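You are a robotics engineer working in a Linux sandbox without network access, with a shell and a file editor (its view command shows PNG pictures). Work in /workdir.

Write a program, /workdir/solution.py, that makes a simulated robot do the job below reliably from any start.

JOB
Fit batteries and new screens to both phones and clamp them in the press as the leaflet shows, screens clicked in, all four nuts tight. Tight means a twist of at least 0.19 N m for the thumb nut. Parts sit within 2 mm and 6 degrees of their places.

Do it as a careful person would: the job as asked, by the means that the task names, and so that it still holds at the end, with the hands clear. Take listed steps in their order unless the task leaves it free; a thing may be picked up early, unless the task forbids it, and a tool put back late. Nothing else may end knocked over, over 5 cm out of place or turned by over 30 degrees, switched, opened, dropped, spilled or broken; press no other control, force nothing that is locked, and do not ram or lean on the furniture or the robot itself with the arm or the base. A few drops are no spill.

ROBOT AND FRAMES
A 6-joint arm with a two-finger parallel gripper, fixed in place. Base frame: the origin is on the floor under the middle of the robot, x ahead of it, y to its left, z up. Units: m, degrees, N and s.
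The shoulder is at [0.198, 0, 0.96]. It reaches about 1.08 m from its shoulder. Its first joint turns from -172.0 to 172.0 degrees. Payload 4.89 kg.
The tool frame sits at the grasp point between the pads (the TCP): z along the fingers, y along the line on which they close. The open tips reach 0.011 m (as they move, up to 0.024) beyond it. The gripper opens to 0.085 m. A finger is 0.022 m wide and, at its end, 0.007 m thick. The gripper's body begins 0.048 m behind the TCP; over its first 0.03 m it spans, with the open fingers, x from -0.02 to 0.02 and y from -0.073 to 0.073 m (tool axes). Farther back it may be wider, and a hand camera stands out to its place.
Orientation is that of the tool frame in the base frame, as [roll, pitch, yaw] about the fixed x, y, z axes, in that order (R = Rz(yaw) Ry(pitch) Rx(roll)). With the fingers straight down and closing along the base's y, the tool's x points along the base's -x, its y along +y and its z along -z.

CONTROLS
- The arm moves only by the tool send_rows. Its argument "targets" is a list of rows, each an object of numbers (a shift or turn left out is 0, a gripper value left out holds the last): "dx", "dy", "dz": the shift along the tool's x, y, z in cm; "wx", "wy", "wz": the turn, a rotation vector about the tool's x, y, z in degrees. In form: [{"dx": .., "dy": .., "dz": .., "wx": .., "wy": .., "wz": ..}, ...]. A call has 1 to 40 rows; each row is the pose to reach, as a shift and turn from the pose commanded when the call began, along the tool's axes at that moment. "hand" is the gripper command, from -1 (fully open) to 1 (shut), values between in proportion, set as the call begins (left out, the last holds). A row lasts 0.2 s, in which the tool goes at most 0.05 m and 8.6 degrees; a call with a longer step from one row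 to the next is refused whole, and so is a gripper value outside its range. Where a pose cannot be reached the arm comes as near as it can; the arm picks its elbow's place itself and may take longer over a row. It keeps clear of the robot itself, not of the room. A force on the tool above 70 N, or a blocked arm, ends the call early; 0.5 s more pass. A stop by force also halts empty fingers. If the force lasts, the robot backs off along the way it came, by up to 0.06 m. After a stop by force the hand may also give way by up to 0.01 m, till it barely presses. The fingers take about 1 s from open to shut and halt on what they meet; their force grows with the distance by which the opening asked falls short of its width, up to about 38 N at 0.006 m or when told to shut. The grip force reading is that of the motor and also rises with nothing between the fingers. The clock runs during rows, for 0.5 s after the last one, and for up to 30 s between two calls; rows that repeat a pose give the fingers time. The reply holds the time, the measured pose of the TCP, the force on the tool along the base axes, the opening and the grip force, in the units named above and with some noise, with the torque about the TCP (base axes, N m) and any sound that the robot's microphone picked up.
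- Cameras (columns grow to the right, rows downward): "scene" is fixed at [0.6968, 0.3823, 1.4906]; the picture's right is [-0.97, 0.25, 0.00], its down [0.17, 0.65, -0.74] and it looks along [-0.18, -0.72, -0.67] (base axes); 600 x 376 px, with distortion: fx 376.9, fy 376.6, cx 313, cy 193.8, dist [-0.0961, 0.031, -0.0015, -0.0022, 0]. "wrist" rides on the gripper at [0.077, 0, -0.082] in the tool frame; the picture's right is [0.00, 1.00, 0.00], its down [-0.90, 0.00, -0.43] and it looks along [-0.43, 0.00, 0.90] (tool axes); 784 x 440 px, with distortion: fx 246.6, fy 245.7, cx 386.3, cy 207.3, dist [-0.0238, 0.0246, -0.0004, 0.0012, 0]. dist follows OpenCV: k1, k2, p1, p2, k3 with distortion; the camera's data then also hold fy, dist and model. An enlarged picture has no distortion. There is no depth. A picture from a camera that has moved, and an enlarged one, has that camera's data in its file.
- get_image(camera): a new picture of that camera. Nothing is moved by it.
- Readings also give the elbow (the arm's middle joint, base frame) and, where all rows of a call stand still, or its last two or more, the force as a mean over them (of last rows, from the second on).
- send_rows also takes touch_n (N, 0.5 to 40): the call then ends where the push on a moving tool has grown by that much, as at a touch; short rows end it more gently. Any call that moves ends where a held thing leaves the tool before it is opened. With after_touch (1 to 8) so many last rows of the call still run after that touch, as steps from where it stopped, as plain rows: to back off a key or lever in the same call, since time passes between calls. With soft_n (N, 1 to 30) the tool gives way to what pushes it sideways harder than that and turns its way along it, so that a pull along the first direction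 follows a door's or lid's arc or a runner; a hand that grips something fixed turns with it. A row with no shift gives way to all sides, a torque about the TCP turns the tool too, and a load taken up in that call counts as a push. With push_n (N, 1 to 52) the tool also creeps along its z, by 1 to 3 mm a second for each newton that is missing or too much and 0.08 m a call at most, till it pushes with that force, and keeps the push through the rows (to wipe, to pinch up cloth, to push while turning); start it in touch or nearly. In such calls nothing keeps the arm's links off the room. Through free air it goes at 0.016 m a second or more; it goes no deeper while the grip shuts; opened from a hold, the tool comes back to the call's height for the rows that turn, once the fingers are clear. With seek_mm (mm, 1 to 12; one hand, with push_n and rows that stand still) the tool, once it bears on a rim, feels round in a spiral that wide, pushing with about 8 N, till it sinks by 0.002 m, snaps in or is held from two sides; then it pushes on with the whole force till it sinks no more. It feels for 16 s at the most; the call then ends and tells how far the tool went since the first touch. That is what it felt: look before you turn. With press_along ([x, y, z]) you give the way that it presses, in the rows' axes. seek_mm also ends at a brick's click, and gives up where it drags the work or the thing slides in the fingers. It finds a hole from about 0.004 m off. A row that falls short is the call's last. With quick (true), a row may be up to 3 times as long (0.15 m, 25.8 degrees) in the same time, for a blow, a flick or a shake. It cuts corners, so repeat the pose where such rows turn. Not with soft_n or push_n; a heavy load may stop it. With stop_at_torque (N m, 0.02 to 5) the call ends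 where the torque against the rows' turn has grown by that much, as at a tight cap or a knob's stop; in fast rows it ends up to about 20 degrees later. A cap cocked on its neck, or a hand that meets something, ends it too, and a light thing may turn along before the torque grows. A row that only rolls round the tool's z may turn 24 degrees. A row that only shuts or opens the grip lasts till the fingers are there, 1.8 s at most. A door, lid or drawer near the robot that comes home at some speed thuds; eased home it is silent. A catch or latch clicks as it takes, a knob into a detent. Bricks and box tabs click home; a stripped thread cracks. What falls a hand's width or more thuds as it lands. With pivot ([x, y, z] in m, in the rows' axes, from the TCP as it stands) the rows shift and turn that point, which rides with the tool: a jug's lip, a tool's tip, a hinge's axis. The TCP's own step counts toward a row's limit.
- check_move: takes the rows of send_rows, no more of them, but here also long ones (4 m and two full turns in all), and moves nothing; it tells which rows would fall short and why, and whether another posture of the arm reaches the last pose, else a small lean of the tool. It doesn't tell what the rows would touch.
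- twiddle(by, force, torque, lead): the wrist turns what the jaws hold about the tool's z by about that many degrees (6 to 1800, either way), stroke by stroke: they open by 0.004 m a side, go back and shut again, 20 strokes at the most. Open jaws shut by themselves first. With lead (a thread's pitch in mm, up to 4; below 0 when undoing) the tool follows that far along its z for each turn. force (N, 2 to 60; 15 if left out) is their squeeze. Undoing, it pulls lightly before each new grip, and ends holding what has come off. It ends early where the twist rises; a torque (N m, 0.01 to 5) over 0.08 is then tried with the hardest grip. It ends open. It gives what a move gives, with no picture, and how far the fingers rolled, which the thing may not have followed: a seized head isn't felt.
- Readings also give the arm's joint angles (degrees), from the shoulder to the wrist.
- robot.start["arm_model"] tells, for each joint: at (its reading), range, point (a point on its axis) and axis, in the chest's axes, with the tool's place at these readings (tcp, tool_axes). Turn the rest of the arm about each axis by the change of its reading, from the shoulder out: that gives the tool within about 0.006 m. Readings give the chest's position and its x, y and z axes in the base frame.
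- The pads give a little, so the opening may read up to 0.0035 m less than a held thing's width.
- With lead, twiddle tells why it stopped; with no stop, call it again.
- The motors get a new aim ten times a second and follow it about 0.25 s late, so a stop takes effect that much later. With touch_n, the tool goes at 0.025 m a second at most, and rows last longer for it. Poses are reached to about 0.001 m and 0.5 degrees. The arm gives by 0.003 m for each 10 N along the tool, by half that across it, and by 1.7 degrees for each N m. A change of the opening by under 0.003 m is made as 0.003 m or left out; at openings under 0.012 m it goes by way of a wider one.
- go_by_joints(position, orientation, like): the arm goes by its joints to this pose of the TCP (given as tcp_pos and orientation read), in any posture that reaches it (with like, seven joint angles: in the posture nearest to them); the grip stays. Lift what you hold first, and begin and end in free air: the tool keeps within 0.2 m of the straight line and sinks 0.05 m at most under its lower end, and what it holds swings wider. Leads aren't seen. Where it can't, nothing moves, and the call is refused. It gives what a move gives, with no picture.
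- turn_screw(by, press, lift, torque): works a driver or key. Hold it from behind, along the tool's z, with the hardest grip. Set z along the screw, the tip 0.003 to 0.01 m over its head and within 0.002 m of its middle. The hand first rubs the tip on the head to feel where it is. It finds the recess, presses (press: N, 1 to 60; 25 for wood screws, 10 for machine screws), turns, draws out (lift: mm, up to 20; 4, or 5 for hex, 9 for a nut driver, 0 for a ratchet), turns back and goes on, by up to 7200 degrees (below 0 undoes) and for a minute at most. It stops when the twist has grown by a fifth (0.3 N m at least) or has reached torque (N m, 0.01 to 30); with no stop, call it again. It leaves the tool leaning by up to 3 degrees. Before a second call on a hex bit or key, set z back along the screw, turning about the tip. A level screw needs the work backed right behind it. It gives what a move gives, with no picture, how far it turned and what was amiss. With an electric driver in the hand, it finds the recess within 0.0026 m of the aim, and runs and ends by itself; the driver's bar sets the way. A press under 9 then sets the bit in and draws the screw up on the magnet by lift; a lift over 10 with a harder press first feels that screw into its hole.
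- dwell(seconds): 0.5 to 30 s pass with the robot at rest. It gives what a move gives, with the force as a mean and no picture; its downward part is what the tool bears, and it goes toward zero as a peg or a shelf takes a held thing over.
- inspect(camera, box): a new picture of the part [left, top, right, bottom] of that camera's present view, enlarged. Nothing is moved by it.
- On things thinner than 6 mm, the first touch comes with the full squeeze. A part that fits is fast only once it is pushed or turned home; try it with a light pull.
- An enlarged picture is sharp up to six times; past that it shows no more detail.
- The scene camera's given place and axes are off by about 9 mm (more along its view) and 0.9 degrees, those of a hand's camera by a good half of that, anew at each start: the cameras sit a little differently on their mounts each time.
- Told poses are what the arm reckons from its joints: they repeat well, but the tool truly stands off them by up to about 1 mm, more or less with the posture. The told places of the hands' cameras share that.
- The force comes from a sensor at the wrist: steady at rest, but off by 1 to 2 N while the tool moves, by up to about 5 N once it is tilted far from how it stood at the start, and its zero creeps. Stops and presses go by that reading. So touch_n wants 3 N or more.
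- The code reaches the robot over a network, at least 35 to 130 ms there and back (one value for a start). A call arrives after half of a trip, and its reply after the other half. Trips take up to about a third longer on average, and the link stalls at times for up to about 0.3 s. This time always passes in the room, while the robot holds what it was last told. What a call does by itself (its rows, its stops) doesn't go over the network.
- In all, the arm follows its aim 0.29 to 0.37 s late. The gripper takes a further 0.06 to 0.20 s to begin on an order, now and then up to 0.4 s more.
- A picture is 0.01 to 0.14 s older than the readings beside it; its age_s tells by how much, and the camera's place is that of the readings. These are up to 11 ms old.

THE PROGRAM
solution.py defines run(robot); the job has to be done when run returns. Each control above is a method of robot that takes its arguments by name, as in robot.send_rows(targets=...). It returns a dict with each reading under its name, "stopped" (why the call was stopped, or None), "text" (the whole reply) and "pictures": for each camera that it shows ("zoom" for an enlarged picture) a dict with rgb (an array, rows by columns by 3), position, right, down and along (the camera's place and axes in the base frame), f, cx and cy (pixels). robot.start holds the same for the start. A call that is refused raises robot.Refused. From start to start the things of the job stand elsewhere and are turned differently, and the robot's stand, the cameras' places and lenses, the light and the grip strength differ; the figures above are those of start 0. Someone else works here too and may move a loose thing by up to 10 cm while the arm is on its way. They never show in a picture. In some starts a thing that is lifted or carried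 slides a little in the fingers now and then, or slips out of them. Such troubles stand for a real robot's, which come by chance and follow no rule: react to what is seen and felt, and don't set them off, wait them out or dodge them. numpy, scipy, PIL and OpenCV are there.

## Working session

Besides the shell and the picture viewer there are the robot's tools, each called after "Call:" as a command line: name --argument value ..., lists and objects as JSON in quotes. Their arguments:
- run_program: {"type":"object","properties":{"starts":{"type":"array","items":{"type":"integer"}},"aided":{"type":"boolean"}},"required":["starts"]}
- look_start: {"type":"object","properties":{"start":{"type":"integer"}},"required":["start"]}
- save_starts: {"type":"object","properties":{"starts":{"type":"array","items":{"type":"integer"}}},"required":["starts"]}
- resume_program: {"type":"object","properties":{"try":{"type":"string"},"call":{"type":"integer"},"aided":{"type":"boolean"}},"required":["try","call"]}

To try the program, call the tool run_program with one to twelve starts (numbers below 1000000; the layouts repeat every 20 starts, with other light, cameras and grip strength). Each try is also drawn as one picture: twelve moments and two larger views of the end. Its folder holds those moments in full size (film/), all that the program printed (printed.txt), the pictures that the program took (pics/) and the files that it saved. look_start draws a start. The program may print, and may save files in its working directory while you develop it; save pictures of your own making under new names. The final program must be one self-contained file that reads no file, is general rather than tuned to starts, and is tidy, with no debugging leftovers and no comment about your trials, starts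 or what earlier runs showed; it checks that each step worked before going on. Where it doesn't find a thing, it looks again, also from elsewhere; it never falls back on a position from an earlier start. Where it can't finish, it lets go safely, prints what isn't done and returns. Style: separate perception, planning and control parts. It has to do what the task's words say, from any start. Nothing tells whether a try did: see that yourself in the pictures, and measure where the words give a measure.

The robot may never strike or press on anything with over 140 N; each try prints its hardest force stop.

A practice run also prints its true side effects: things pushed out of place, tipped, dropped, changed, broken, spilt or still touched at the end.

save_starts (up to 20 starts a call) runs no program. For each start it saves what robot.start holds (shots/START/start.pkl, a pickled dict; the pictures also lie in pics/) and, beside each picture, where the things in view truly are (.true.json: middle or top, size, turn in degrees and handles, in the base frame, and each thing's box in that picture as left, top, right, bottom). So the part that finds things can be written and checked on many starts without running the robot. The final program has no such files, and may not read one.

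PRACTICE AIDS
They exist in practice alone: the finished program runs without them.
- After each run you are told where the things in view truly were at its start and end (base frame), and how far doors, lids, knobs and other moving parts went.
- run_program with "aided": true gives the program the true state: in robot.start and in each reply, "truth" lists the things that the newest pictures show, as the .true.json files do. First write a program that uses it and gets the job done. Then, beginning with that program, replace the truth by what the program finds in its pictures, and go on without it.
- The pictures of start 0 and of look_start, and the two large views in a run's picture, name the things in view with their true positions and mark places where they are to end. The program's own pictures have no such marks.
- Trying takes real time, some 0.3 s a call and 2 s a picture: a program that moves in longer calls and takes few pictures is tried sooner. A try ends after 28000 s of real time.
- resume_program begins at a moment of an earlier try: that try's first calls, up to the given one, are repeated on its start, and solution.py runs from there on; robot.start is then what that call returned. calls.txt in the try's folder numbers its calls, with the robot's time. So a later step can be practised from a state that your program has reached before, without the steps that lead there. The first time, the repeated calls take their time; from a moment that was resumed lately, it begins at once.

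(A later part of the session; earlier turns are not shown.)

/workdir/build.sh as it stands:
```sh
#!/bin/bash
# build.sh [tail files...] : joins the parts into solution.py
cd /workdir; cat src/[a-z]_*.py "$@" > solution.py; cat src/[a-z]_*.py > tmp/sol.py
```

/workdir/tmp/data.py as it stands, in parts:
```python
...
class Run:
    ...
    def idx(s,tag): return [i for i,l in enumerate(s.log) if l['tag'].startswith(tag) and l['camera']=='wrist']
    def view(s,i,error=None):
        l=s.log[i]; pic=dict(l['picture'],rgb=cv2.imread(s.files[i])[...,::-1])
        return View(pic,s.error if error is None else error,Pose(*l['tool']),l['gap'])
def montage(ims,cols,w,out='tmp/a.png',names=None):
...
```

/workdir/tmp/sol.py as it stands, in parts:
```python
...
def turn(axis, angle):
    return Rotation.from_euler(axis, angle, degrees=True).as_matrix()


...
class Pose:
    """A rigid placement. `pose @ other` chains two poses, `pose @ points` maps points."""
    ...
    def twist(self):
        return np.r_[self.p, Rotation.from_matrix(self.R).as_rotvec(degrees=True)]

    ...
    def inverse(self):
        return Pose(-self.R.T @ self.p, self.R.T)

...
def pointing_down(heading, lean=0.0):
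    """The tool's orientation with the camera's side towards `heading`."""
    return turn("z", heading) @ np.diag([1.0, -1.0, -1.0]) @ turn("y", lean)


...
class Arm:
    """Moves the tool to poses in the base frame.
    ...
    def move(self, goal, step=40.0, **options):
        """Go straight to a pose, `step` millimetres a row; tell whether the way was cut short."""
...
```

View /workdir/start0/pics/000_scene.png

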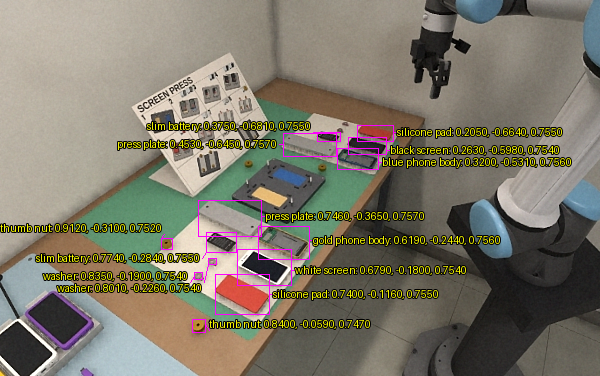

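```bash
cd /workdir && ls runs/018_start23 runs/018_start23/film && cat tmp/exp1.py && python tmp/ano.py 018 9 && sed -n '/> fit_part gold phone/,/< fit_part gold/p' runs/018_start23/trace.txt | cut -c1-200
```

```text
runs/018_start23:
calls.txt
film
film.png
log.pkl
pics
printed.txt
solution.py
trace.txt

runs/018_start23/film:
00_0s.png
01_46s.png
02_92s.png
03_148s.png
04_232s.png
05_360s.png
06_496s.png
07_645s.png
08_923s.png
09_1178s.png
10_1540s.png
11_1894s.png
np.set_printoptions(precision=2,suppress=True,linewidth=200)
def run(robot):
    P=Pose.level((588.77,-461.19,753.01),-134.573); arm=Arm(robot); F=open('trace.txt','w')
    def say(*a): print(*a,file=F,flush=True)
    def st(tag=''):
        r=arm.reply; say(tag,(P.inverse()@arm.pose.p).round(1),'yaw',round(arm.pose.yaw),'j7',r['joint angles'][-1],'F',arm.force.round(1),'T',r['ft_torque'][2],f'gap {arm.gap:.1f}/{r["grip_force"]}',r.get('heard',''),r['stopped'] or '')
    def truth():
        t=robot.get_image(camera='scene')['truth']
        say([(x['name'][:9],x['foot_top_z'],x['tilt']) for x in t if -90<(P.inverse()@(1000*np.array(x['centre'])))[0]<-10 and abs((P.inverse()@(1000*np.array(x['centre'])))[1])<100])
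    def tool(y,z,roll=0): return P@Pose((-52,y,z),pointing_down(270-roll))
    def stroke(y,z,a,b,step,gap=20):
        arm.move(tool(y,z,a),gap=36); arm.grip(gap); st('grip')
        for r in np.arange(a+step,b+step/2,step):
            arm.move(tool(y,z,r)); st(f'  {r}')
            if abs(arm.reply['ft_torque'][2])>0.2: break
        arm.grip(36)
    truth()
    for k in range(2): stroke(78,53,-60,60,15)
    truth()
    arm.move(tool(78,80)); arm.move(tool(-78,80)); arm.move(tool(-78,53))
    say('undo front')
    for k in range(3): stroke(-78,53,90,-90,-45,gap=10)
    truth()
    arm.move(tool(-78,80)); arm.move(tool(78,80)); arm.move(tool(78,53))
    say('undo back')
    for k in range(3): stroke(78,53,90,-90,-90,gap=10)
    truth()
    arm.move(tool(78,80)); arm.move(tool(0,80),gap=0.5); arm.move(tool(0,52)); arm.lower(tool(0,40),4); st('touch')
    while arm.force[2]<50:
        arm.send([arm.aim.raised(-3)]*3); st('press')
    arm.move(tool(0,70),step=5); st('up'); truth()
== 018_start20 18 steps; wall 1760
   #17 calibrate : 38.  53.2 91.1  out of reach, approached as far as the arm can: row 6 (row 6: joint 3
   #335 RETRY measure_hold washer
   #513 turn_nut nut at the back i: -51.1  77.6  75.8  stopped in row 2: the held thing left the tool; the commanded pose is
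   #524 turn_nut nut at the front : -52.3 -77.6  74.   stopped in row 2: the held thing left the tool; the commanded pose is
   #530 turn_nut nut at the back i: -51.1  79.1  75.3  stopped in row 2: the held thing left the tool; the commanded pose is
   #536 turn_nut nut at the front : -52.4 -77.9  75.8  stopped in row 2: the held thing left the tool; the commanded pose is
   #548 turn_nut nut at the front : -52.4 -78.1  75.5  stopped in row 2: the held thing left the tool; the commanded pose is
   #554 turn_nut nut at the back i: -51.2  78.8  74.8  stopped in row 2: the held thing left the tool; the commanded pose is
   #560 turn_nut nut at the front : -52.3 -77.6  75.1  stopped in row 2: the held thing left the tool; the commanded pose is
   ... 10
== 018_start21 FAILED Trouble('the white screen in the gold bay could not be fitted') | 4 steps; wall 271
   #134 place white screen in the : -102.4  -27.2   67.8  stopped in row 6: the held thing left the tool; the commanded pose is
   #134 place white screen in the gold bay False
   #143 pick white screen None
   #153 pick white screen None
   #163 pick white screen None
   #173 pick white screen None
== 018_start22 FAILED Trouble('the nut at the back in the gold bay does not run down') | 18 steps; wall 1367
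   #264 RETRY measure_hold plate
   #436 RETRY measure_hold nut
   #453 pick nut None
   #525 turn_nut nut at the back i: -53.1  78.3  81.8  stopped in row 2: the held thing left the tool; the commanded pose is
   #533 turn_nut nut at the back i: -53.3  76.9  80.4  stopped in row 2: the held thing left the tool; the commanded pose is
   #541 turn_nut nut at the back i: -53.4  77.8  80.3  stopped in row 2: the held thing left the tool; the commanded pose is
   #548 turn_nut nut at the back i: -53.6  78.1  80.4  stopped in row 2: the held thing left the tool; the commanded pose is
   #555 turn_nut nut at the back i: -53.1  78.3  80.4  stopped in row 2: the held thing left the tool; the commanded pose is
   #558 nut_height nut at the back: -52.6  77.9  75.8  heard: pop
   ... 12
== 018_start23 18 steps; wall 1932
   #71 place blue phone body in t: 51.9  0.3 68.   stopped in row 6: the held thing left the tool; the commanded pose is
   #71 place blue phone body in the blue bay False
   #528 turn_nut nut at the front : -51.  -78.8  74.7  stopped in row 2: the held thing left the tool; the commanded pose is
   #650 turn_nut nut at the front :  52.9 -78.5  74.9  stopped in row 2: the held thing left the tool; the commanded pose is
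== 018_start24 FAILED Trouble('the plate in the blue bay could not be fitted') | 9 steps; wall 449
   #264 place plate in the blue ba: 52.6  0.6 68.1  stopped in row 5: the held thing left the tool; the commanded pose is
   #264 place plate in the blue bay False
   #268 look_closely plate None
   #287 pick plate None
   #297 pick plate None
   #307 pick plate None
   #317 pick plate None
== 018_start25 18 steps; wall 1927
   #266 RETRY measure_hold plate
   #339 RETRY measure_hold washer
   #373 RETRY measure_hold washer
   #476 RETRY measure_hold nut
   #690 turn_nut nut at the front :  51.3 -78.4  74.4  stopped in row 2: the held thing left the tool; the commanded pose is
== 018_start26 FAILED Trouble('no washer was found') | 13 steps; wall 771
   #264 RETRY measure_hold plate
   #291 RETRY measure_hold washer
   #331 inspect_step washer at the front in the  None
   #352 RETRY measure_hold washer
   #419 look_closely washer None
   #424 look_closely washer None
   #447 pick washer: -71.9 -70.2  48.   stopped in row 3: the held thing left the tool; the commanded pose is
   #448 pick washer None
   #453 look_closely washer None
   ... 17
== 018_start27 18 steps; wall 1817
   #521 turn_nut nut at the front : -52.2 -78.6  74.4  stopped in row 2: the held thing left the tool; the commanded pose is
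== 018_start28 FAILED Trouble('no washer was found') | 13 steps; wall 690
   #90 pick battery: -249.2   19.8   34.7  stopped in row 3: the held thing left the tool; the commanded pose is
   #90 pick battery None
   #273 place plate in the blue ba: 179.   87.4  68.1  stopped in row 2: the held thing left the tool; the commanded pose is
   #273 place plate in the blue bay False
   #318 inspect_step washer at the front in the  None
   #322 look_closely washer None
   #347 look_closely washer None
   #407 look_closely washer None
   #411 look_closely washer None
   ... 22
== 018_start29 FAILED Trouble('the washer at the front in the gold bay could not be fitted') | 10 steps; wall 565
   #70 place blue phone body in t:  165.7 -136.9   68.4  stopped in row 2: the held thing left the tool; the commanded pose is
   #70 place blue phone body in the blue bay False
   #259 RETRY measure_hold plate
   #291 RETRY measure_hold plate
   #317 RETRY measure_hold washer
   #348 inspect_step washer at the front in the  None
   #357 pick washer None
   #367 pick washer None
   #377 pick washer None
   ... 10
== 018_start30 18 steps; wall 1872
   #50 pick gold phone body: -233.7 -140.6   31.8  stopped in row 4: the held thing left the tool; the commanded pose is
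   #50 pick gold phone body None
   #274 place plate in the blue ba: 175.8  33.1  69.   stopped in row 2: the held thing left the tool; the commanded pose is
   #274 place plate in the blue bay False
   #419 pick nut None
   #576 turn_nut nut at the front : -52.7 -78.3  74.6  stopped in row 2: the held thing left the tool; the commanded pose is
   #582 turn_nut nut at the back i: -52.   77.9  74.4  stopped in row 2: the held thing left the tool; the commanded pose is
   #588 turn_nut nut at the front : -52.7 -77.9  74.8  stopped in row 2: the held thing left the tool; the commanded pose is
   #594 turn_nut nut at the back i: -51.7  78.2  74.4  stopped in row 2: the held thing left the tool; the commanded pose is
   ... 11
== 018_start31 18 steps; wall 1793
   #221 place pad in the blue bay:  365.1 -148.9   67.7  stopped in row 2: the held thing left the tool; the commanded pose is
   #221 place pad in the blue bay False
   #624 turn_nut nut at the front :  51.7 -78.4  74.3  stopped in row 2: the held thing left the tool; the commanded pose is
> fit_part gold phone body in the gold bay #38
> look_closely gold phone body #38
    #39 67.4 send {'hand': -1.0} p[-190.6  -69.5  104. ] F[-1.2 -1.  -0.2] T-0.02 gap 85.3/0.1
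    #40 picture 18
< look_closely gold phone body: <gold phone body [-186.61 -123.02   -1.56    0.24   -0.16   -4.34] 1.00> (3s)
> pick gold phone body #40
    #41 69.3 send {'hand': -0.64} p[-186.8 -123.    68.2] F[0.3 0.3 0.4] T0.0 gap 70.5/0.1
    #42 70.6 send {'hand': -0.64} p[-186.8 -122.9   40.8] F[-0.1  0.4  0.5] T0.01 gap 70.5/0.1
    #43 picture 19
      fit (array([ 0.02, -0.  , -0.41,  0.02,  0.02, -0.03]), 1.0)
    #44 72.0 send {} p[-186.7 -123.8   29.8] F[0.2 0.  0.7] T0.01 gap 70.5/0.0
    #45 73.8 send {'touch_n': 5.0} p[-186.9 -123.1   19.8] F[-0.1  0.2  0.6] T0.0 gap 70.5/0.0
    #46 75.7 send {'hand': -0.27} p[-186.8 -123.1   19.9] F[-0.1  0.2  0.8] T0.0 gap 58.0/18.5 | gold p [ 0. -1. 17.] t0
    #47 picture 20
      fit (array([-1.07,  0.12, -0.24,  0.03, -0.02, -0.12]), 1.0)
    #48 77.2 send {} p[-186.8 -123.1   31.6] F[-0.2  0.2 -0.5] T-0.02 gap 58.0/18.5 | gold p [ 0. -1. 18.] t0
< pick gold phone body: [-0.17  0.35 21.19] look [-0.01  0.07 -0.24  0.03 -0.02 -0.  ] (9s)
> place gold phone body in the gold bay #48
    #49 78.5 send {} p[-186.9 -123.3   67.9] F[-0.4  0.  -0.4] T-0.02 gap 58.0/18.8 | gold p [ 0. -1. 17.] t0
    #50 80.5 send {} p[-51.3   0.5  68.5] F[-0.5  0.3  0. ] T0.01 gap 58.0/18.2 | gold p [ 1. -1. 18.] t0
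    #51 81.7 send {} p[-51.5  -0.3  30. ] F[0. 0. 0.] T0.0 gap 58.0/19.0 | gold p [ 1. -1. 17.] t0
> measure_hold gold phone body #51
    #52 picture 21
      fit (array([ 0.01, -0.07,  0.22, -0.1 ,  0.01, -0.04]), 0.91)
< measure_hold gold phone body: [-0.17  0.35 21.19] look [-0.01  0.07 -0.24  0.03 -0.02 -0.  ] (1s)
    #53 83.1 send {} p[-51.5  -0.3  30.1] F[ 0.1  0.  -0.1] T0.01 gap 58.0/18.0 | gold p [ 1. -1. 17.] t0
    #54 86.3 send {'touch_n': 6.0} p[-51.5   0.2  20.5] F[ 0.2 -0.6  1.4] T-0.02 gap 58.0/18.3 | gold p [ 1. -0. 16.] t0
    #55 87.9 send {'hand': -0.5} p[-51.5   0.2  19.9] F[-0.2 -0.   0.8] T0.0 gap 64.5/0.0
    #56 89.2 send {} p[-51.5  -0.3  38.1] F[0.2 0.  0.1] T-0.01 gap 64.5/0.2
< place gold phone body in the gold bay: True (10s)
> inspect_step gold phone body in the gold bay #56
    #57 90.4 send {'hand': -1.0} p[-51.3  -0.5  67.8] F[-0.1  0.   0. ] T0.0 gap 85.3/0.0
    #58 91.8 send {'hand': -1.0} p[-55.1  53.3 103.2] F[-0.9 -0.6 -0.4] T-0.06 gap 85.3/0.1
    #59 picture 22
      fit (array([-0.55,  0.46, -0.15, -0.01, -0.02, -0.06]), 1.0)
< inspect_step gold phone body in the gold bay: [-0.55  0.46 -0.15 -0.01 -0.02 -0.06] (2s)
< fit_part gold phone body in the gold bay: None (24s)
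```

```bash
cd /workdir && grep -h PRESS runs/018_*/trace.txt | cut -c1-150; python - <<'E'
import sys; sys.path.insert(0,'tmp')
from data import *
r=Run('runs/018_start23')
c=r.idx('calibrate'); print(c, r.idx('inspect_step battery'), r.idx('measure_hold plate'), r.idx('measure_hold washer'))
ims=[r.view(c[5]).rgb, r.view(r.idx('measure_hold plate')[0]).rgb, r.view(r.idx('inspect_step blue')[0]).rgb, r.view(r.idx('measure_hold washer')[0]).rgb]
montage(ims,2,640)
E
```

```text
PRESS [ 588.77 -461.19  753.01] -134.57338330347798 [ 0.26 -1.09 -1.04 -0.9   0.41 -0.65 -0.35 -0.03  0.4 ] [ 53.6  197.82 -10.11   0.     0.     1.52
PRESS [ 518.36 -461.14  753.4 ] -134.79001595103227 [ 1.3  -0.99 -0.96  0.23  0.1  -0.38 -0.28 -0.08 -0.14] [ 61.82 205.61  -4.94   0.     0.     2.42
PRESS [ 446.4  -392.48  752.74] -135.02614970282337 [-1.84 -0.63  2.47  0.26  0.05 -0.01 -0.18 -0.23 -0.36] [-11.53 214.31  -4.85   0.     0.    -8.15
PRESS [ 519.52 -248.79  754.01] -135.05201627768776 [-3.73  3.85 -0.89  0.27  0.06 -0.06 -0.22 -0.13  0.02] [  0.22 216.33 -10.07   0.     0.    -8.3 
PRESS [ 588.26 -390.41  753.84] -134.70152592104176 [-2.81 -1.24 -4.23  0.51 -0.54 -0.2  -0.41 -0.11  0.12] [-79.89 198.83  -4.5    0.     0.    -4.6 
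PRESS [ 587.83 -320.54  753.1 ] -134.8680690960195 [  2.83  -1.21 -10.45  -0.01   0.16  -0.17  -0.31  -0.23   0.08] [ 20.06 180.73 -12.34   0.     0. 
PRESS [ 552.58 -284.7   753.23] -135.33338957392698 [ 5.2  -2.81  0.92  0.18 -0.68  0.4  -0.27 -0.13 -0.08] [-15.3  198.77  -4.72   0.     0.    -0.47
PRESS [ 553.3  -284.79  753.57] -134.77611002709 [-3.48 -3.56  7.64  0.59 -0.48 -0.22 -0.17 -0.15  0.03] [104.71 189.13   2.93   0.     0.     3.42]
PRESS [ 447.14 -389.99  753.46] -134.7684619507548 [ 1.37  0.81 -5.05  0.15  0.03  0.12 -0.34 -0.18  0.06] [-42.95 222.66  -9.95   0.     0.    -3.48]
PRESS [ 553.32 -426.56  753.06] -135.49048249453162 [-1.61 -2.84  0.9   0.1  -0.31  0.88 -0.28 -0.1  -0.07] [ 83.   219.66  -2.82   0.     0.    -4.14
PRESS [ 553.15 -284.42  752.76] -134.630520254746 [ 3.65  0.96  2.56 -0.58  0.12 -0.05 -0.11 -0.21 -0.12] [-83.23 190.49  -9.9    0.     0.    -7.68]
PRESS [ 588.71 -248.39  753.56] -134.82744069543452 [ 1.64  1.71  3.85  0.12  0.29 -0.15 -0.17 -0.18 -0.23] [ 94.21 206.51  -5.51   0.     0.    -2.92
[3, 4, 5, 6, 7, 8, 9, 10, 11] [36, 41] [65, 70] [75, 80, 85, 90]
```

View /workdir/tmp/a.png

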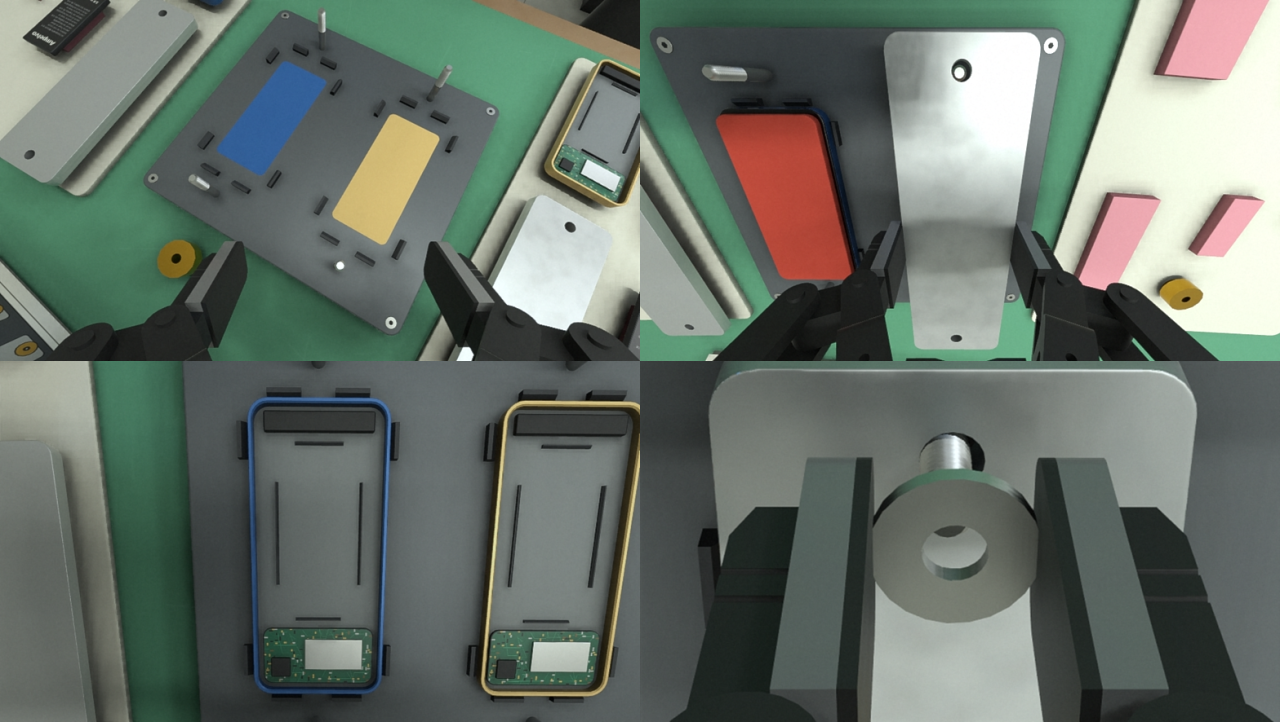

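```bash
cd /workdir && sed -n '/> click_screen white/,/< click_screen/p' runs/018_start23/trace.txt | cut -c1-150; sed -n '/> tighten/,$p' runs/018_start23/trace.txt | grep -E "twid|< nut_h" | head -24 | cut -c1-260
```

```text
> click_screen white screen in the gold bay #155
    #156 219.8 send {'hand': 0.99} p[-52.3   0.2  68.1] F[-0.3  0.1  0.4] T-0.02 gap 0.0/8.9
    #157 221.1 send {'hand': 0.99} p[-51.9   0.4  40.9] F[-0.3  0.5  0.4] T-0.01 gap 0.0/29.7
    #158 223.9 send {'touch_n': 4.0} p[-52.    0.7  33.7] F[ 0.  -0.2  1.1] T0.0 gap 0.0/29.3 !! stopped in row 11: touch
    #159 225.4 send {} p[-52.    0.9  33.5] F[-0.7  0.1  4.6] T-0.01 gap 0.0/28.8
    #160 226.8 send {} p[-52.    0.7  33.3] F[-0.1 -0.2  9.1] T0.0 gap 0.0/28.5
    #161 228.2 send {} p[-52.    0.8  33.2] F[-0.8  0.5 13.7] T0.0 gap 0.0/28.6
    #162 229.6 send {} p[-52.2   0.5  32.2] F[-2.   1.7 17.6] T0.01 gap 0.0/29.2 !! heard: snap
    #163 231.3 send {} p[-52.1   0.2  47.8] F[-0.1  0.  -0.1] T-0.02 gap 0.0/29.4
< click_screen white screen in the gold bay: True (12s)
< nut_height nut at the front in the gold bay: 6.289651280987073 (4s)
    #466 722.7 twid {'by': 900.0, 'force': 15.0, 'torque': 0.06, 'lead': 1.0} p[-51.  -78.5  56.4] F[-0.2  0.9  0.6] T-0.01 gap 35.9/0.1 !! fingers rolled: 860.0 strokes: 6
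< nut_height nut at the front in the gold bay: 3.9896512809871183 (7s)
    #475 799.3 twid {'by': 900.0, 'force': 15.0, 'torque': 0.06, 'lead': 1.0} p[-50.7 -78.5  54.2] F[-0.   0.8  0.2] T-0.03 gap 35.9/0.0 !! fingers rolled: 860.0 strokes: 6
< nut_height nut at the front in the gold bay: 1.68965128098705 (7s)
    #484 838.6 twid {'by': 320.27, 'force': 15.0, 'torque': 0.06, 'lead': 1.0} p[-51.3 -78.6  52.8] F[-0.   0.6  0.3] T-0.01 gap 35.9/0.0 !! fingers rolled: 320.0 strokes: 3
< nut_height nut at the front in the gold bay: 0.5896512809870273 (7s)
< nut_height nut at the back in the gold bay: 6.289651280987073 (5s)
    #498 923.0 twid {'by': 900.0, 'force': 15.0, 'torque': 0.06, 'lead': 1.0} p[-50.8  76.7  56. ] F[0.1 1.  0.6] T0.0 gap 37.2/0.1 !! fingers rolled: 860.0 strokes: 6
< nut_height nut at the back in the gold bay: 3.789651280987073 (6s)
    #507 999.6 twid {'by': 900.0, 'force': 15.0, 'torque': 0.06, 'lead': 1.0} p[-51.1  77.2  53.9] F[-0.1  0.8  0.2] T-0.01 gap 35.9/0.1 !! fingers rolled: 860.0 strokes: 6
< nut_height nut at the back in the gold bay: 1.68965128098705 (8s)
    #516 1038.0 twid {'by': 320.27, 'force': 15.0, 'torque': 0.06, 'lead': 1.0} p[-51.1  77.2  53.3] F[-0.2  0.6  0.3] T-0.01 gap 35.9/0.0 !! fingers rolled: 320.0 strokes: 3
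< nut_height nut at the back in the gold bay: 0.7896512809870728 (10s)
    #527 1082.5 twid {'by': 720.0, 'force': 15.0, 'torque': 0.06, 'lead': 1.0} p[-51.  -78.7  52. ] F[0.1 0.3 0.5] T0.0 gap 23.9/39.0 !! fingers rolled: 140.0 strokes: 4 stopped: it has come off its thread and is still held
    #533 1108.3 twid {'by': 720.0, 'force': 15.0, 'torque': 0.06, 'lead': 1.0} p[-51.8  77.   52. ] F[-0.1  0.9  0.4] T-0.02 gap 36.4/0.1 !! fingers rolled: 94.0 strokes: 3 stopped: the twist at the wrist rose to the torque asked for
    #539 1131.7 twid {'by': 720.0, 'force': 15.0, 'torque': 0.15, 'lead': 1.0} p[-51.  -78.1  52.2] F[-0.1  1.   0.3] T0.0 gap 37.2/0.1 !! fingers rolled: 17.0 strokes: 2 stopped: the twist at the wrist rose to the torque asked for
    #545 1155.2 twid {'by': 720.0, 'force': 15.0, 'torque': 0.15, 'lead': 1.0} p[-51.1  77.9  51.9] F[-0.1  0.8  0.6] T-0.02 gap 37.2/0.1 !! fingers rolled: 33.0 strokes: 2 stopped: the twist at the wrist rose to the torque asked for
    #551 1178.5 twid {'by': 720.0, 'force': 15.0, 'torque': 0.28, 'lead': 1.0} p[-50.7 -78.   52.3] F[-0.3  0.9  0.6] T0.03 gap 38.7/0.1 !! fingers rolled: 20.0 strokes: 2 stopped: the twist at the wrist rose to the torque asked for
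    #557 1203.0 twid {'by': 720.0, 'force': 15.0, 'torque': 0.28, 'lead': 1.0} p[-51.2  77.4  52. ] F[0.  0.9 0.6] T-0.01 gap 38.5/0.2 !! fingers rolled: 37.0 strokes: 2 stopped: the twist at the wrist rose to the torque asked for
    #563 1228.1 twid {'by': 720.0, 'force': 15.0, 'torque': 0.28, 'lead': 1.0} p[-51.2 -78.5  52.3] F[0.3 0.4 0.3] T-0.03 gap 39.3/0.1 !! fingers rolled: 47.0 strokes: 2 stopped: the twist at the wrist rose to the torque asked for
    #569 1249.5 twid {'by': 720.0, 'force': 15.0, 'torque': 0.28, 'lead': 1.0} p[-51.3  77.4  52. ] F[0.3 0.6 0.6] T0.01 gap 38.0/0.1 !! fingers rolled: 0.0 strokes: 2 stopped: the twist at the wrist rose to the torque asked for
< nut_height nut at the front in the gold bay: -0.11034871901290444 (8s)
< nut_height nut at the back in the gold bay: -0.010348719012881702 (9s)
```

```bash
cd /workdir && grep -E "^    #(51[0-9]|52[0-9]|53[0-3]|55[5-8]) |^< nut_h" runs/018_start22/trace.txt | grep -E "twid|nut_h|touch" | cut -c1-230 | head -20; grep -E "^< place|^< inspect" runs/018_start22/trace.txt | tail -16 | cut -c1-120; grep -E "twid" runs/018_start30/trace.txt | sed -n '5,12p' | cut -c1-230;  grep -E "^< nut_h" runs/018_start30/trace.txt | cut -c1-60 | awk '{print $NF}' | tr '\n' ' '
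```

```text
< nut_height nut at the front in the gold bay: 7.557281644231921 (4s)
< nut_height nut at the front in the gold bay: 5.257281644231966 (3s)
< nut_height nut at the front in the gold bay: 2.557281644231921 (6s)
< nut_height nut at the front in the gold bay: 1.2572816442319663 (6s)
    #512 820.6 send {'touch_n': 4.0} p[-51.5  78.1  69.9] F[ 0.1  0.3 -0.2] T0.02 gap 0.0/39.0 !! stopped in row 6: touch
< nut_height nut at the back in the gold bay: 7.757281644231966 (7s)
    #515 824.9 send {'touch_n': 5.0} p[-51.5  77.8  60.5] F[ 0.2  0.6 -0.2] T0.01 gap 38.0/0.0
    #516 867.5 twid {'by': 900.0, 'force': 15.0, 'torque': 0.06, 'lead': 1.0} p[-53.4  77.1  59.6] F[ 0.   0.3 -0.3] T0.0 gap 38.5/0.0 !! fingers rolled: 363.0 strokes: 5 stopped: the twist at the wrist rose to the torque asked fo
    #520 873.2 send {'touch_n': 4.0} p[-52.   77.4  69. ] F[0.1 0.  0.2] T0.02 gap 0.0/39.6 !! stopped in row 9: touch
< nut_height nut at the back in the gold bay: 6.857281644231875 (10s)
    #523 877.5 send {'touch_n': 5.0} p[-52.4  78.1  59.1] F[ 0.1  0.4 -0.2] T0.02 gap 38.0/0.0
    #524 881.9 twid {'by': 900.0, 'force': 15.0, 'torque': 0.06, 'lead': 1.0} p[-53.1  78.1  59.2] F[-0.1 -0.1  0.1] T-0.01 gap 25.5/49.0 !! fingers rolled: 17.0 strokes: 1 stopped: it has come off its thread and is still held | t
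    #528 887.6 send {'touch_n': 4.0} p[-51.8  78.1  68.8] F[-0.1  0.4  0.3] T0.02 gap 0.0/38.6 !! stopped in row 8: touch
< nut_height nut at the back in the gold bay: 6.657281644231944 (8s)
    #531 891.9 send {'touch_n': 5.0} p[-51.7  77.8  59.3] F[0.3 0.1 0.2] T0.01 gap 38.0/0.1
    #532 932.4 twid {'by': 900.0, 'force': 15.0, 'torque': 0.06, 'lead': 1.0} p[-53.3  77.1  58.6] F[ 0.7 -0.2 -0.2] T0.01 gap 25.5/48.7 !! heard: pop fingers rolled: 442.0 strokes: 5 stopped: it has come off its thread and is sti
< nut_height nut at the back in the gold bay: 5.257281644231966 (10s)
< nut_height nut at the back in the gold bay: 5.257281644231966 (6s)
< nut_height nut at the back in the gold bay: 5.557281644231921 (9s)
    #557 981.0 send {'touch_n': 4.0} p[-52.6  78.1  67.5] F[ 0.3  0.2 -0.1] T0.02 gap 0.0/38.1 !! heard: snap stopped in row 7: touch
< place washer at the front in the gold bay: True (15s)
< inspect_step washer at the front in the gold bay: [-0.12  0.24 -0.03  0.04  0.05 -0.  ] (1s)
< place washer at the back in the gold bay: True (19s)
< inspect_step washer at the back in the gold bay: [-0.49  0.57 -0.42  0.12 -0.    0.  ] (2s)
< place washer at the front in the blue bay: True (16s)
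< inspect_step washer at the front in the blue bay: [-0.28  0.27 -0.41  0.02  0.03  0.  ] (2s)
< place washer at the back in the blue bay: True (17s)
< inspect_step washer at the back in the blue bay: [-0.21  0.42 -0.29 -0.07  0.01 -0.  ] (2s)
< place nut at the front in the gold bay: True (12s)
< inspect_step nut at the front in the gold bay: [-0.3  -0.25 -0.55  0.03 -0.04 -0.  ] (2s)
< place nut at the back in the gold bay: True (12s)
< inspect_step nut at the back in the gold bay: [-0.22 -0.24 -0.52  0.04 -0.01 -0.  ] (3s)
< place nut at the front in the blue bay: True (25s)
< inspect_step nut at the front in the blue bay: [ 0.19 -0.53 -0.56  0.03 -0.01 -0.  ] (3s)
< place nut at the back in the blue bay: True (12s)
< inspect_step nut at the back in the blue bay: [-0.51 -0.04 -0.59  0.04 -0.02  0.  ] (2s)
    #543 1022.0 twid {'by': 900.0, 'force': 15.0, 'torque': 0.06, 'lead': 1.0} p[-52.2  78.   54.5] F[-1.   0.7  1. ] T0.01 gap 38.4/0.0 !! fingers rolled: 870.0 strokes: 6
    #552 1070.3 twid {'by': 337.53, 'force': 15.0, 'torque': 0.06, 'lead': 1.0} p[-51.5  77.8  53. ] F[-1.2  0.8  0.9] T0.02 gap 38.9/0.0 !! fingers rolled: 338.0 strokes: 4
    #563 1098.6 twid {'by': 720.0, 'force': 15.0, 'torque': 0.06, 'lead': 1.0} p[-52.6 -78.   52.3] F[-1.1  0.9  1.5] T0.03 gap 38.4/0.1 !! fingers rolled: 8.0 strokes: 2 stopped: the twist at the wrist rose to the torque asked fo
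    #569 1119.6 twid {'by': 720.0, 'force': 15.0, 'torque': 0.06, 'lead': 1.0} p[-52.   78.1  52.4] F[-0.6  0.8  0.8] T0.02 gap 37.2/0.0 !! fingers rolled: 13.0 strokes: 2 stopped: the twist at the wrist rose to the torque asked f
    #575 1141.9 twid {'by': 720.0, 'force': 15.0, 'torque': 0.15, 'lead': 1.0} p[-52.7 -77.9  52.4] F[0.1 0.9 0.9] T-0.02 gap 24.4/37.0 !! heard: pop fingers rolled: 96.0 strokes: 3 stopped: it has come off its thread and is still
    #581 1153.4 twid {'by': 720.0, 'force': 15.0, 'torque': 0.15, 'lead': 1.0} p[-51.9  77.9  52. ] F[0.5 1.8 0.8] T-0.05 gap 25.6/36.9 !! fingers rolled: 0.0 strokes: 1 stopped: it has come off its thread and is still held | thum
    #587 1164.5 twid {'by': 720.0, 'force': 15.0, 'torque': 0.28, 'lead': 1.0} p[-52.5 -77.6  52.4] F[-0.9  0.7  0.6] T-0.2 gap 24.0/37.0 !! fingers rolled: 0.0 strokes: 1 stopped: it has come off its thread and is still held | th
    #593 1175.6 twid {'by': 720.0, 'force': 15.0, 'torque': 0.28, 'lead': 1.0} p[-51.9  77.9  51.9] F[-1.6  1.   0.4] T-0.07 gap 24.0/36.3 !! fingers rolled: 0.0 strokes: 1 stopped: it has come off its thread and is still held | t
6.63759237800 4.13759237800 1.73759237800 0.93759237800 6.637592378009 4.137592378009 1.737592378009 0.637592378009 0.53759237800 0.737592378009 6.83759237800 4.13759237800 1.93759237800 0.63759237800 6.637592378009 4.137592378009 1.837592378008 0.637592378009 0.63759237800 0.437592378009 
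```

```bash
cd /workdir && cat > tmp/exp2.py <<'E'
np.set_printoptions(precision=2,suppress=True,linewidth=200)
def run(robot):
    arm=Arm(robot); F=open('trace.txt','w')
    arm.move(Pose((520,-380,900),pointing_down(135)))
    out=[]
    def raw(dx,dy,dz,n=1,**k):
        rows=[dict(dx=dx*(i+1)/n/10,dy=dy*(i+1)/n/10,dz=dz*(i+1)/n/10) for i in range(n)]
        r=robot.send_rows(targets=rows+rows[-1:],**k); return Pose(1000*np.array(r['tcp_pos']),turn('xyz',r['orientation']))
    P0=raw(0,0,0); cum=np.zeros(3)
    for name,seq in dict(z1=[(0,0,1,1)]*6,z2=[(0,0,-2,2)]*6,z4=[(0,0,4,4)]*6,z10=[(0,0,-10,3),(0,0,10,3)]*4,z10t=[(0,0,-10,10),(0,0,10,10)]*3,x05=[(.5,0,0,1),(-.5,0,0,1),(0,.5,0,1),(0,-.5,0,1)]*2,x3=[(3,0,0,1),(-3,0,0,1)]*3,x30=[(30,0,0,1),(-30,0,0,1)]*3,z0=[(0,0,0,1)]*3).items():
        res=[]
        for dx,dy,dz,n in seq:
            p=raw(dx,dy,dz,n,**({'touch_n':5.0} if name=='z10t' else {})); cum+=(dx,dy,dz)
            t=(P0.inverse()@p).twist(); res.append(' '.join(f'{v:.1f}' for v in np.r_[t[:3]-cum,t[3:]]))
        print(name,' | '.join(res))
E
./build.sh tmp/exp2.py
```

```text
(no output)
```

Call:
run_program --starts '[20]'

```text
start 20: the program ran to its end; ended at 85 s after 57 calls; force stops 0; side effects: none; picture: runs/020_start20/film.png
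truly, at the start (base frame, m): gold phone body middle [0.619, -0.244, 0.756], turned -133.0 degrees; slim battery middle [0.774, -0.284, 0.755], turned -133.0 degrees; silicone pad middle [0.74, -0.116, 0.755], turned -133.0 degrees; press plate middle [0.746, -0.365, 0.757], turned -133.0 degrees; washer middle [0.801, -0.226, 0.754], turned -133.0 degrees; washer middle [0.835, -0.19, 0.754], turned -133.0 degrees; blue phone body middle [0.32, -0.531, 0.756], turned -131.0 degrees; slim battery middle [0.375, -0.681, 0.755], turned -131.0 degrees; silicone pad middle [0.205, -0.664, 0.755], turned -131.0 degrees; press plate middle [0.453, -0.645, 0.757], turned -131.0 degrees; white screen middle [0.679, -0.18, 0.754], turned -133.0 degrees; thumb nut middle [0.912, -0.31, 0.752], turned 81.0 degrees; thumb nut middle [0.84, -0.059, 0.747], turned -150.0 degrees; black screen middle [0.263, -0.598, 0.754], turned -131.0 degrees; thumb nut middle [0.665, -0.599, 0.747], turned -140.0 degrees; thumb nut middle [0.44, -0.521, 0.747], turned -152.0 degrees
truly, at the end (base frame, m): gold phone body middle [0.619, -0.244, 0.756], turned -133.0 degrees; slim battery middle [0.774, -0.284, 0.755], turned -133.0 degrees; silicone pad middle [0.74, -0.116, 0.755], turned -133.0 degrees; press plate middle [0.746, -0.365, 0.757], turned -133.0 degrees; washer middle [0.801, -0.226, 0.754], turned -133.0 degrees; washer middle [0.835, -0.19, 0.754], turned -133.0 degrees; blue phone body middle [0.32, -0.531, 0.756], turned -131.0 degrees; slim battery middle [0.375, -0.681, 0.755], turned -131.0 degrees; silicone pad middle [0.205, -0.664, 0.755], turned -131.0 degrees; press plate middle [0.453, -0.645, 0.757], turned -131.0 degrees; washer middle [0.321, -0.714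, 0.754], turned -131.0 degrees; washer middle [0.288, -0.752, 0.754], turned -131.0 degrees; white screen middle [0.679, -0.18, 0.754], turned -133.0 degrees; thumb nut middle [0.912, -0.31, 0.752], turned 81.0 degrees; thumb nut middle [0.84, -0.059, 0.747], turned -150.0 degrees; black screen middle [0.263, -0.598, 0.754], turned -131.0 degrees
z1 0.3 0.3 0.2 0.0 0.0 0.0 | -0.0 0.3 0.2 0.0 0.0 0.0 | -0.0 0.1 0.0 0.0 0.0 0.0 | 0.3 0.3 0.2 0.0 0.0 0.0 | 0.4 -0.1 0.2 0.0 0.0 0.0 | 0.3 0.3 0.1 0.0 0.0 0.0
z2 0.4 0.1 0.1 0.0 0.0 0.0 | 0.4 0.2 -0.1 0.0 0.0 0.0 | 0.4 0.2 0.1 0.0 0.0 0.0 | 0.4 0.2 0.2 0.0 0.0 0.0 | 0.4 0.3 0.2 0.0 0.0 0.0 | 0.3 0.2 0.2 0.0 0.0 0.0
z4 0.3 0.4 -0.9 0.0 0.0 0.0 | 0.3 0.3 -0.6 0.0 0.0 0.0 | 0.4 0.1 -0.4 0.0 0.0 0.0 | 0.2 0.3 0.0 0.0 0.0 0.0 | 0.2 0.9 0.0 0.0 0.0 0.0 | 0.1 0.6 0.1 0.0 0.0 0.0
z10 0.4 1.0 -0.2 0.0 0.0 0.0 | -0.0 0.8 -0.6 0.0 0.0 0.0 | 0.1 0.8 -0.3 0.0 0.0 0.0 | -0.4 0.8 -0.3 0.0 0.0 0.0 | -0.1 1.0 -0.2 0.0 0.0 0.0 | 0.1 0.4 0.1 0.0 0.0 0.0 | 0.4 0.3 0.4 0.0 0.0 0.0 | 0.1 0.6 -0.3 0.0 0.0 0.0
z10t 0.1 0.4 0.1 0.0 0.0 0.0 | -0.4 0.3 0.1 0.0 0.0 0.0 | -0.2 0.5 -0.1 0.0 0.0 0.0 | 0.1 0.2 -0.5 0.0 0.0 0.0 | 0.4 0.3 0.3 0.0 0.0 0.0 | 0.1 0.6 0.0 0.0 0.0 0.0
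x05 -0.4 0.6 -0.1 0.0 0.0 0.0 | 0.1 0.6 -0.1 0.0 0.0 0.0 | 0.1 0.1 -0.1 0.0 0.0 0.0 | 0.1 0.6 -0.1 0.0 0.0 0.0 | -0.4 0.6 -0.1 0.0 0.0 0.0 | 0.1 0.6 -0.1 0.0 0.0 0.0 | 0.1 0.1 -0.1 0.0 0.0 0.0 | 0.1 0.6 -0.1 0.0 0.0 0.0
x3 0.3 0.7 -0.2 0.0 0.0 0.0 | 0.1 0.3 0.0 0.0 0.0 0.0 | 0.3 0.7 0.1 0.0 0.0 0.0 | 0.1 0.4 -0.1 0.0 0.0 0.0 | 0.1 0.5 -0.1 0.0 0.0 0.0 | -0.2 0.7 -0.3 0.0 0.0 0.0
x30 -0.3 0.5 0.3 0.0 0.0 0.0 | -0.1 0.9 -0.3 0.0 0.1 0.0 | -0.2 0.7 -0.2 0.0 0.0 0.0 | 0.8 0.7 -0.3 0.0 0.1 0.0 | 0.1 0.9 0.2 0.0 0.0 0.0 | -0.0 1.1 0.1 0.0 0.1 0.0
z0 0.1 1.0 0.0 0.0 0.0 0.0 | 0.1 1.0 0.0 0.0 0.0 0.0 | 0.1 1.0 0.0 0.0 0.0 0.0
```

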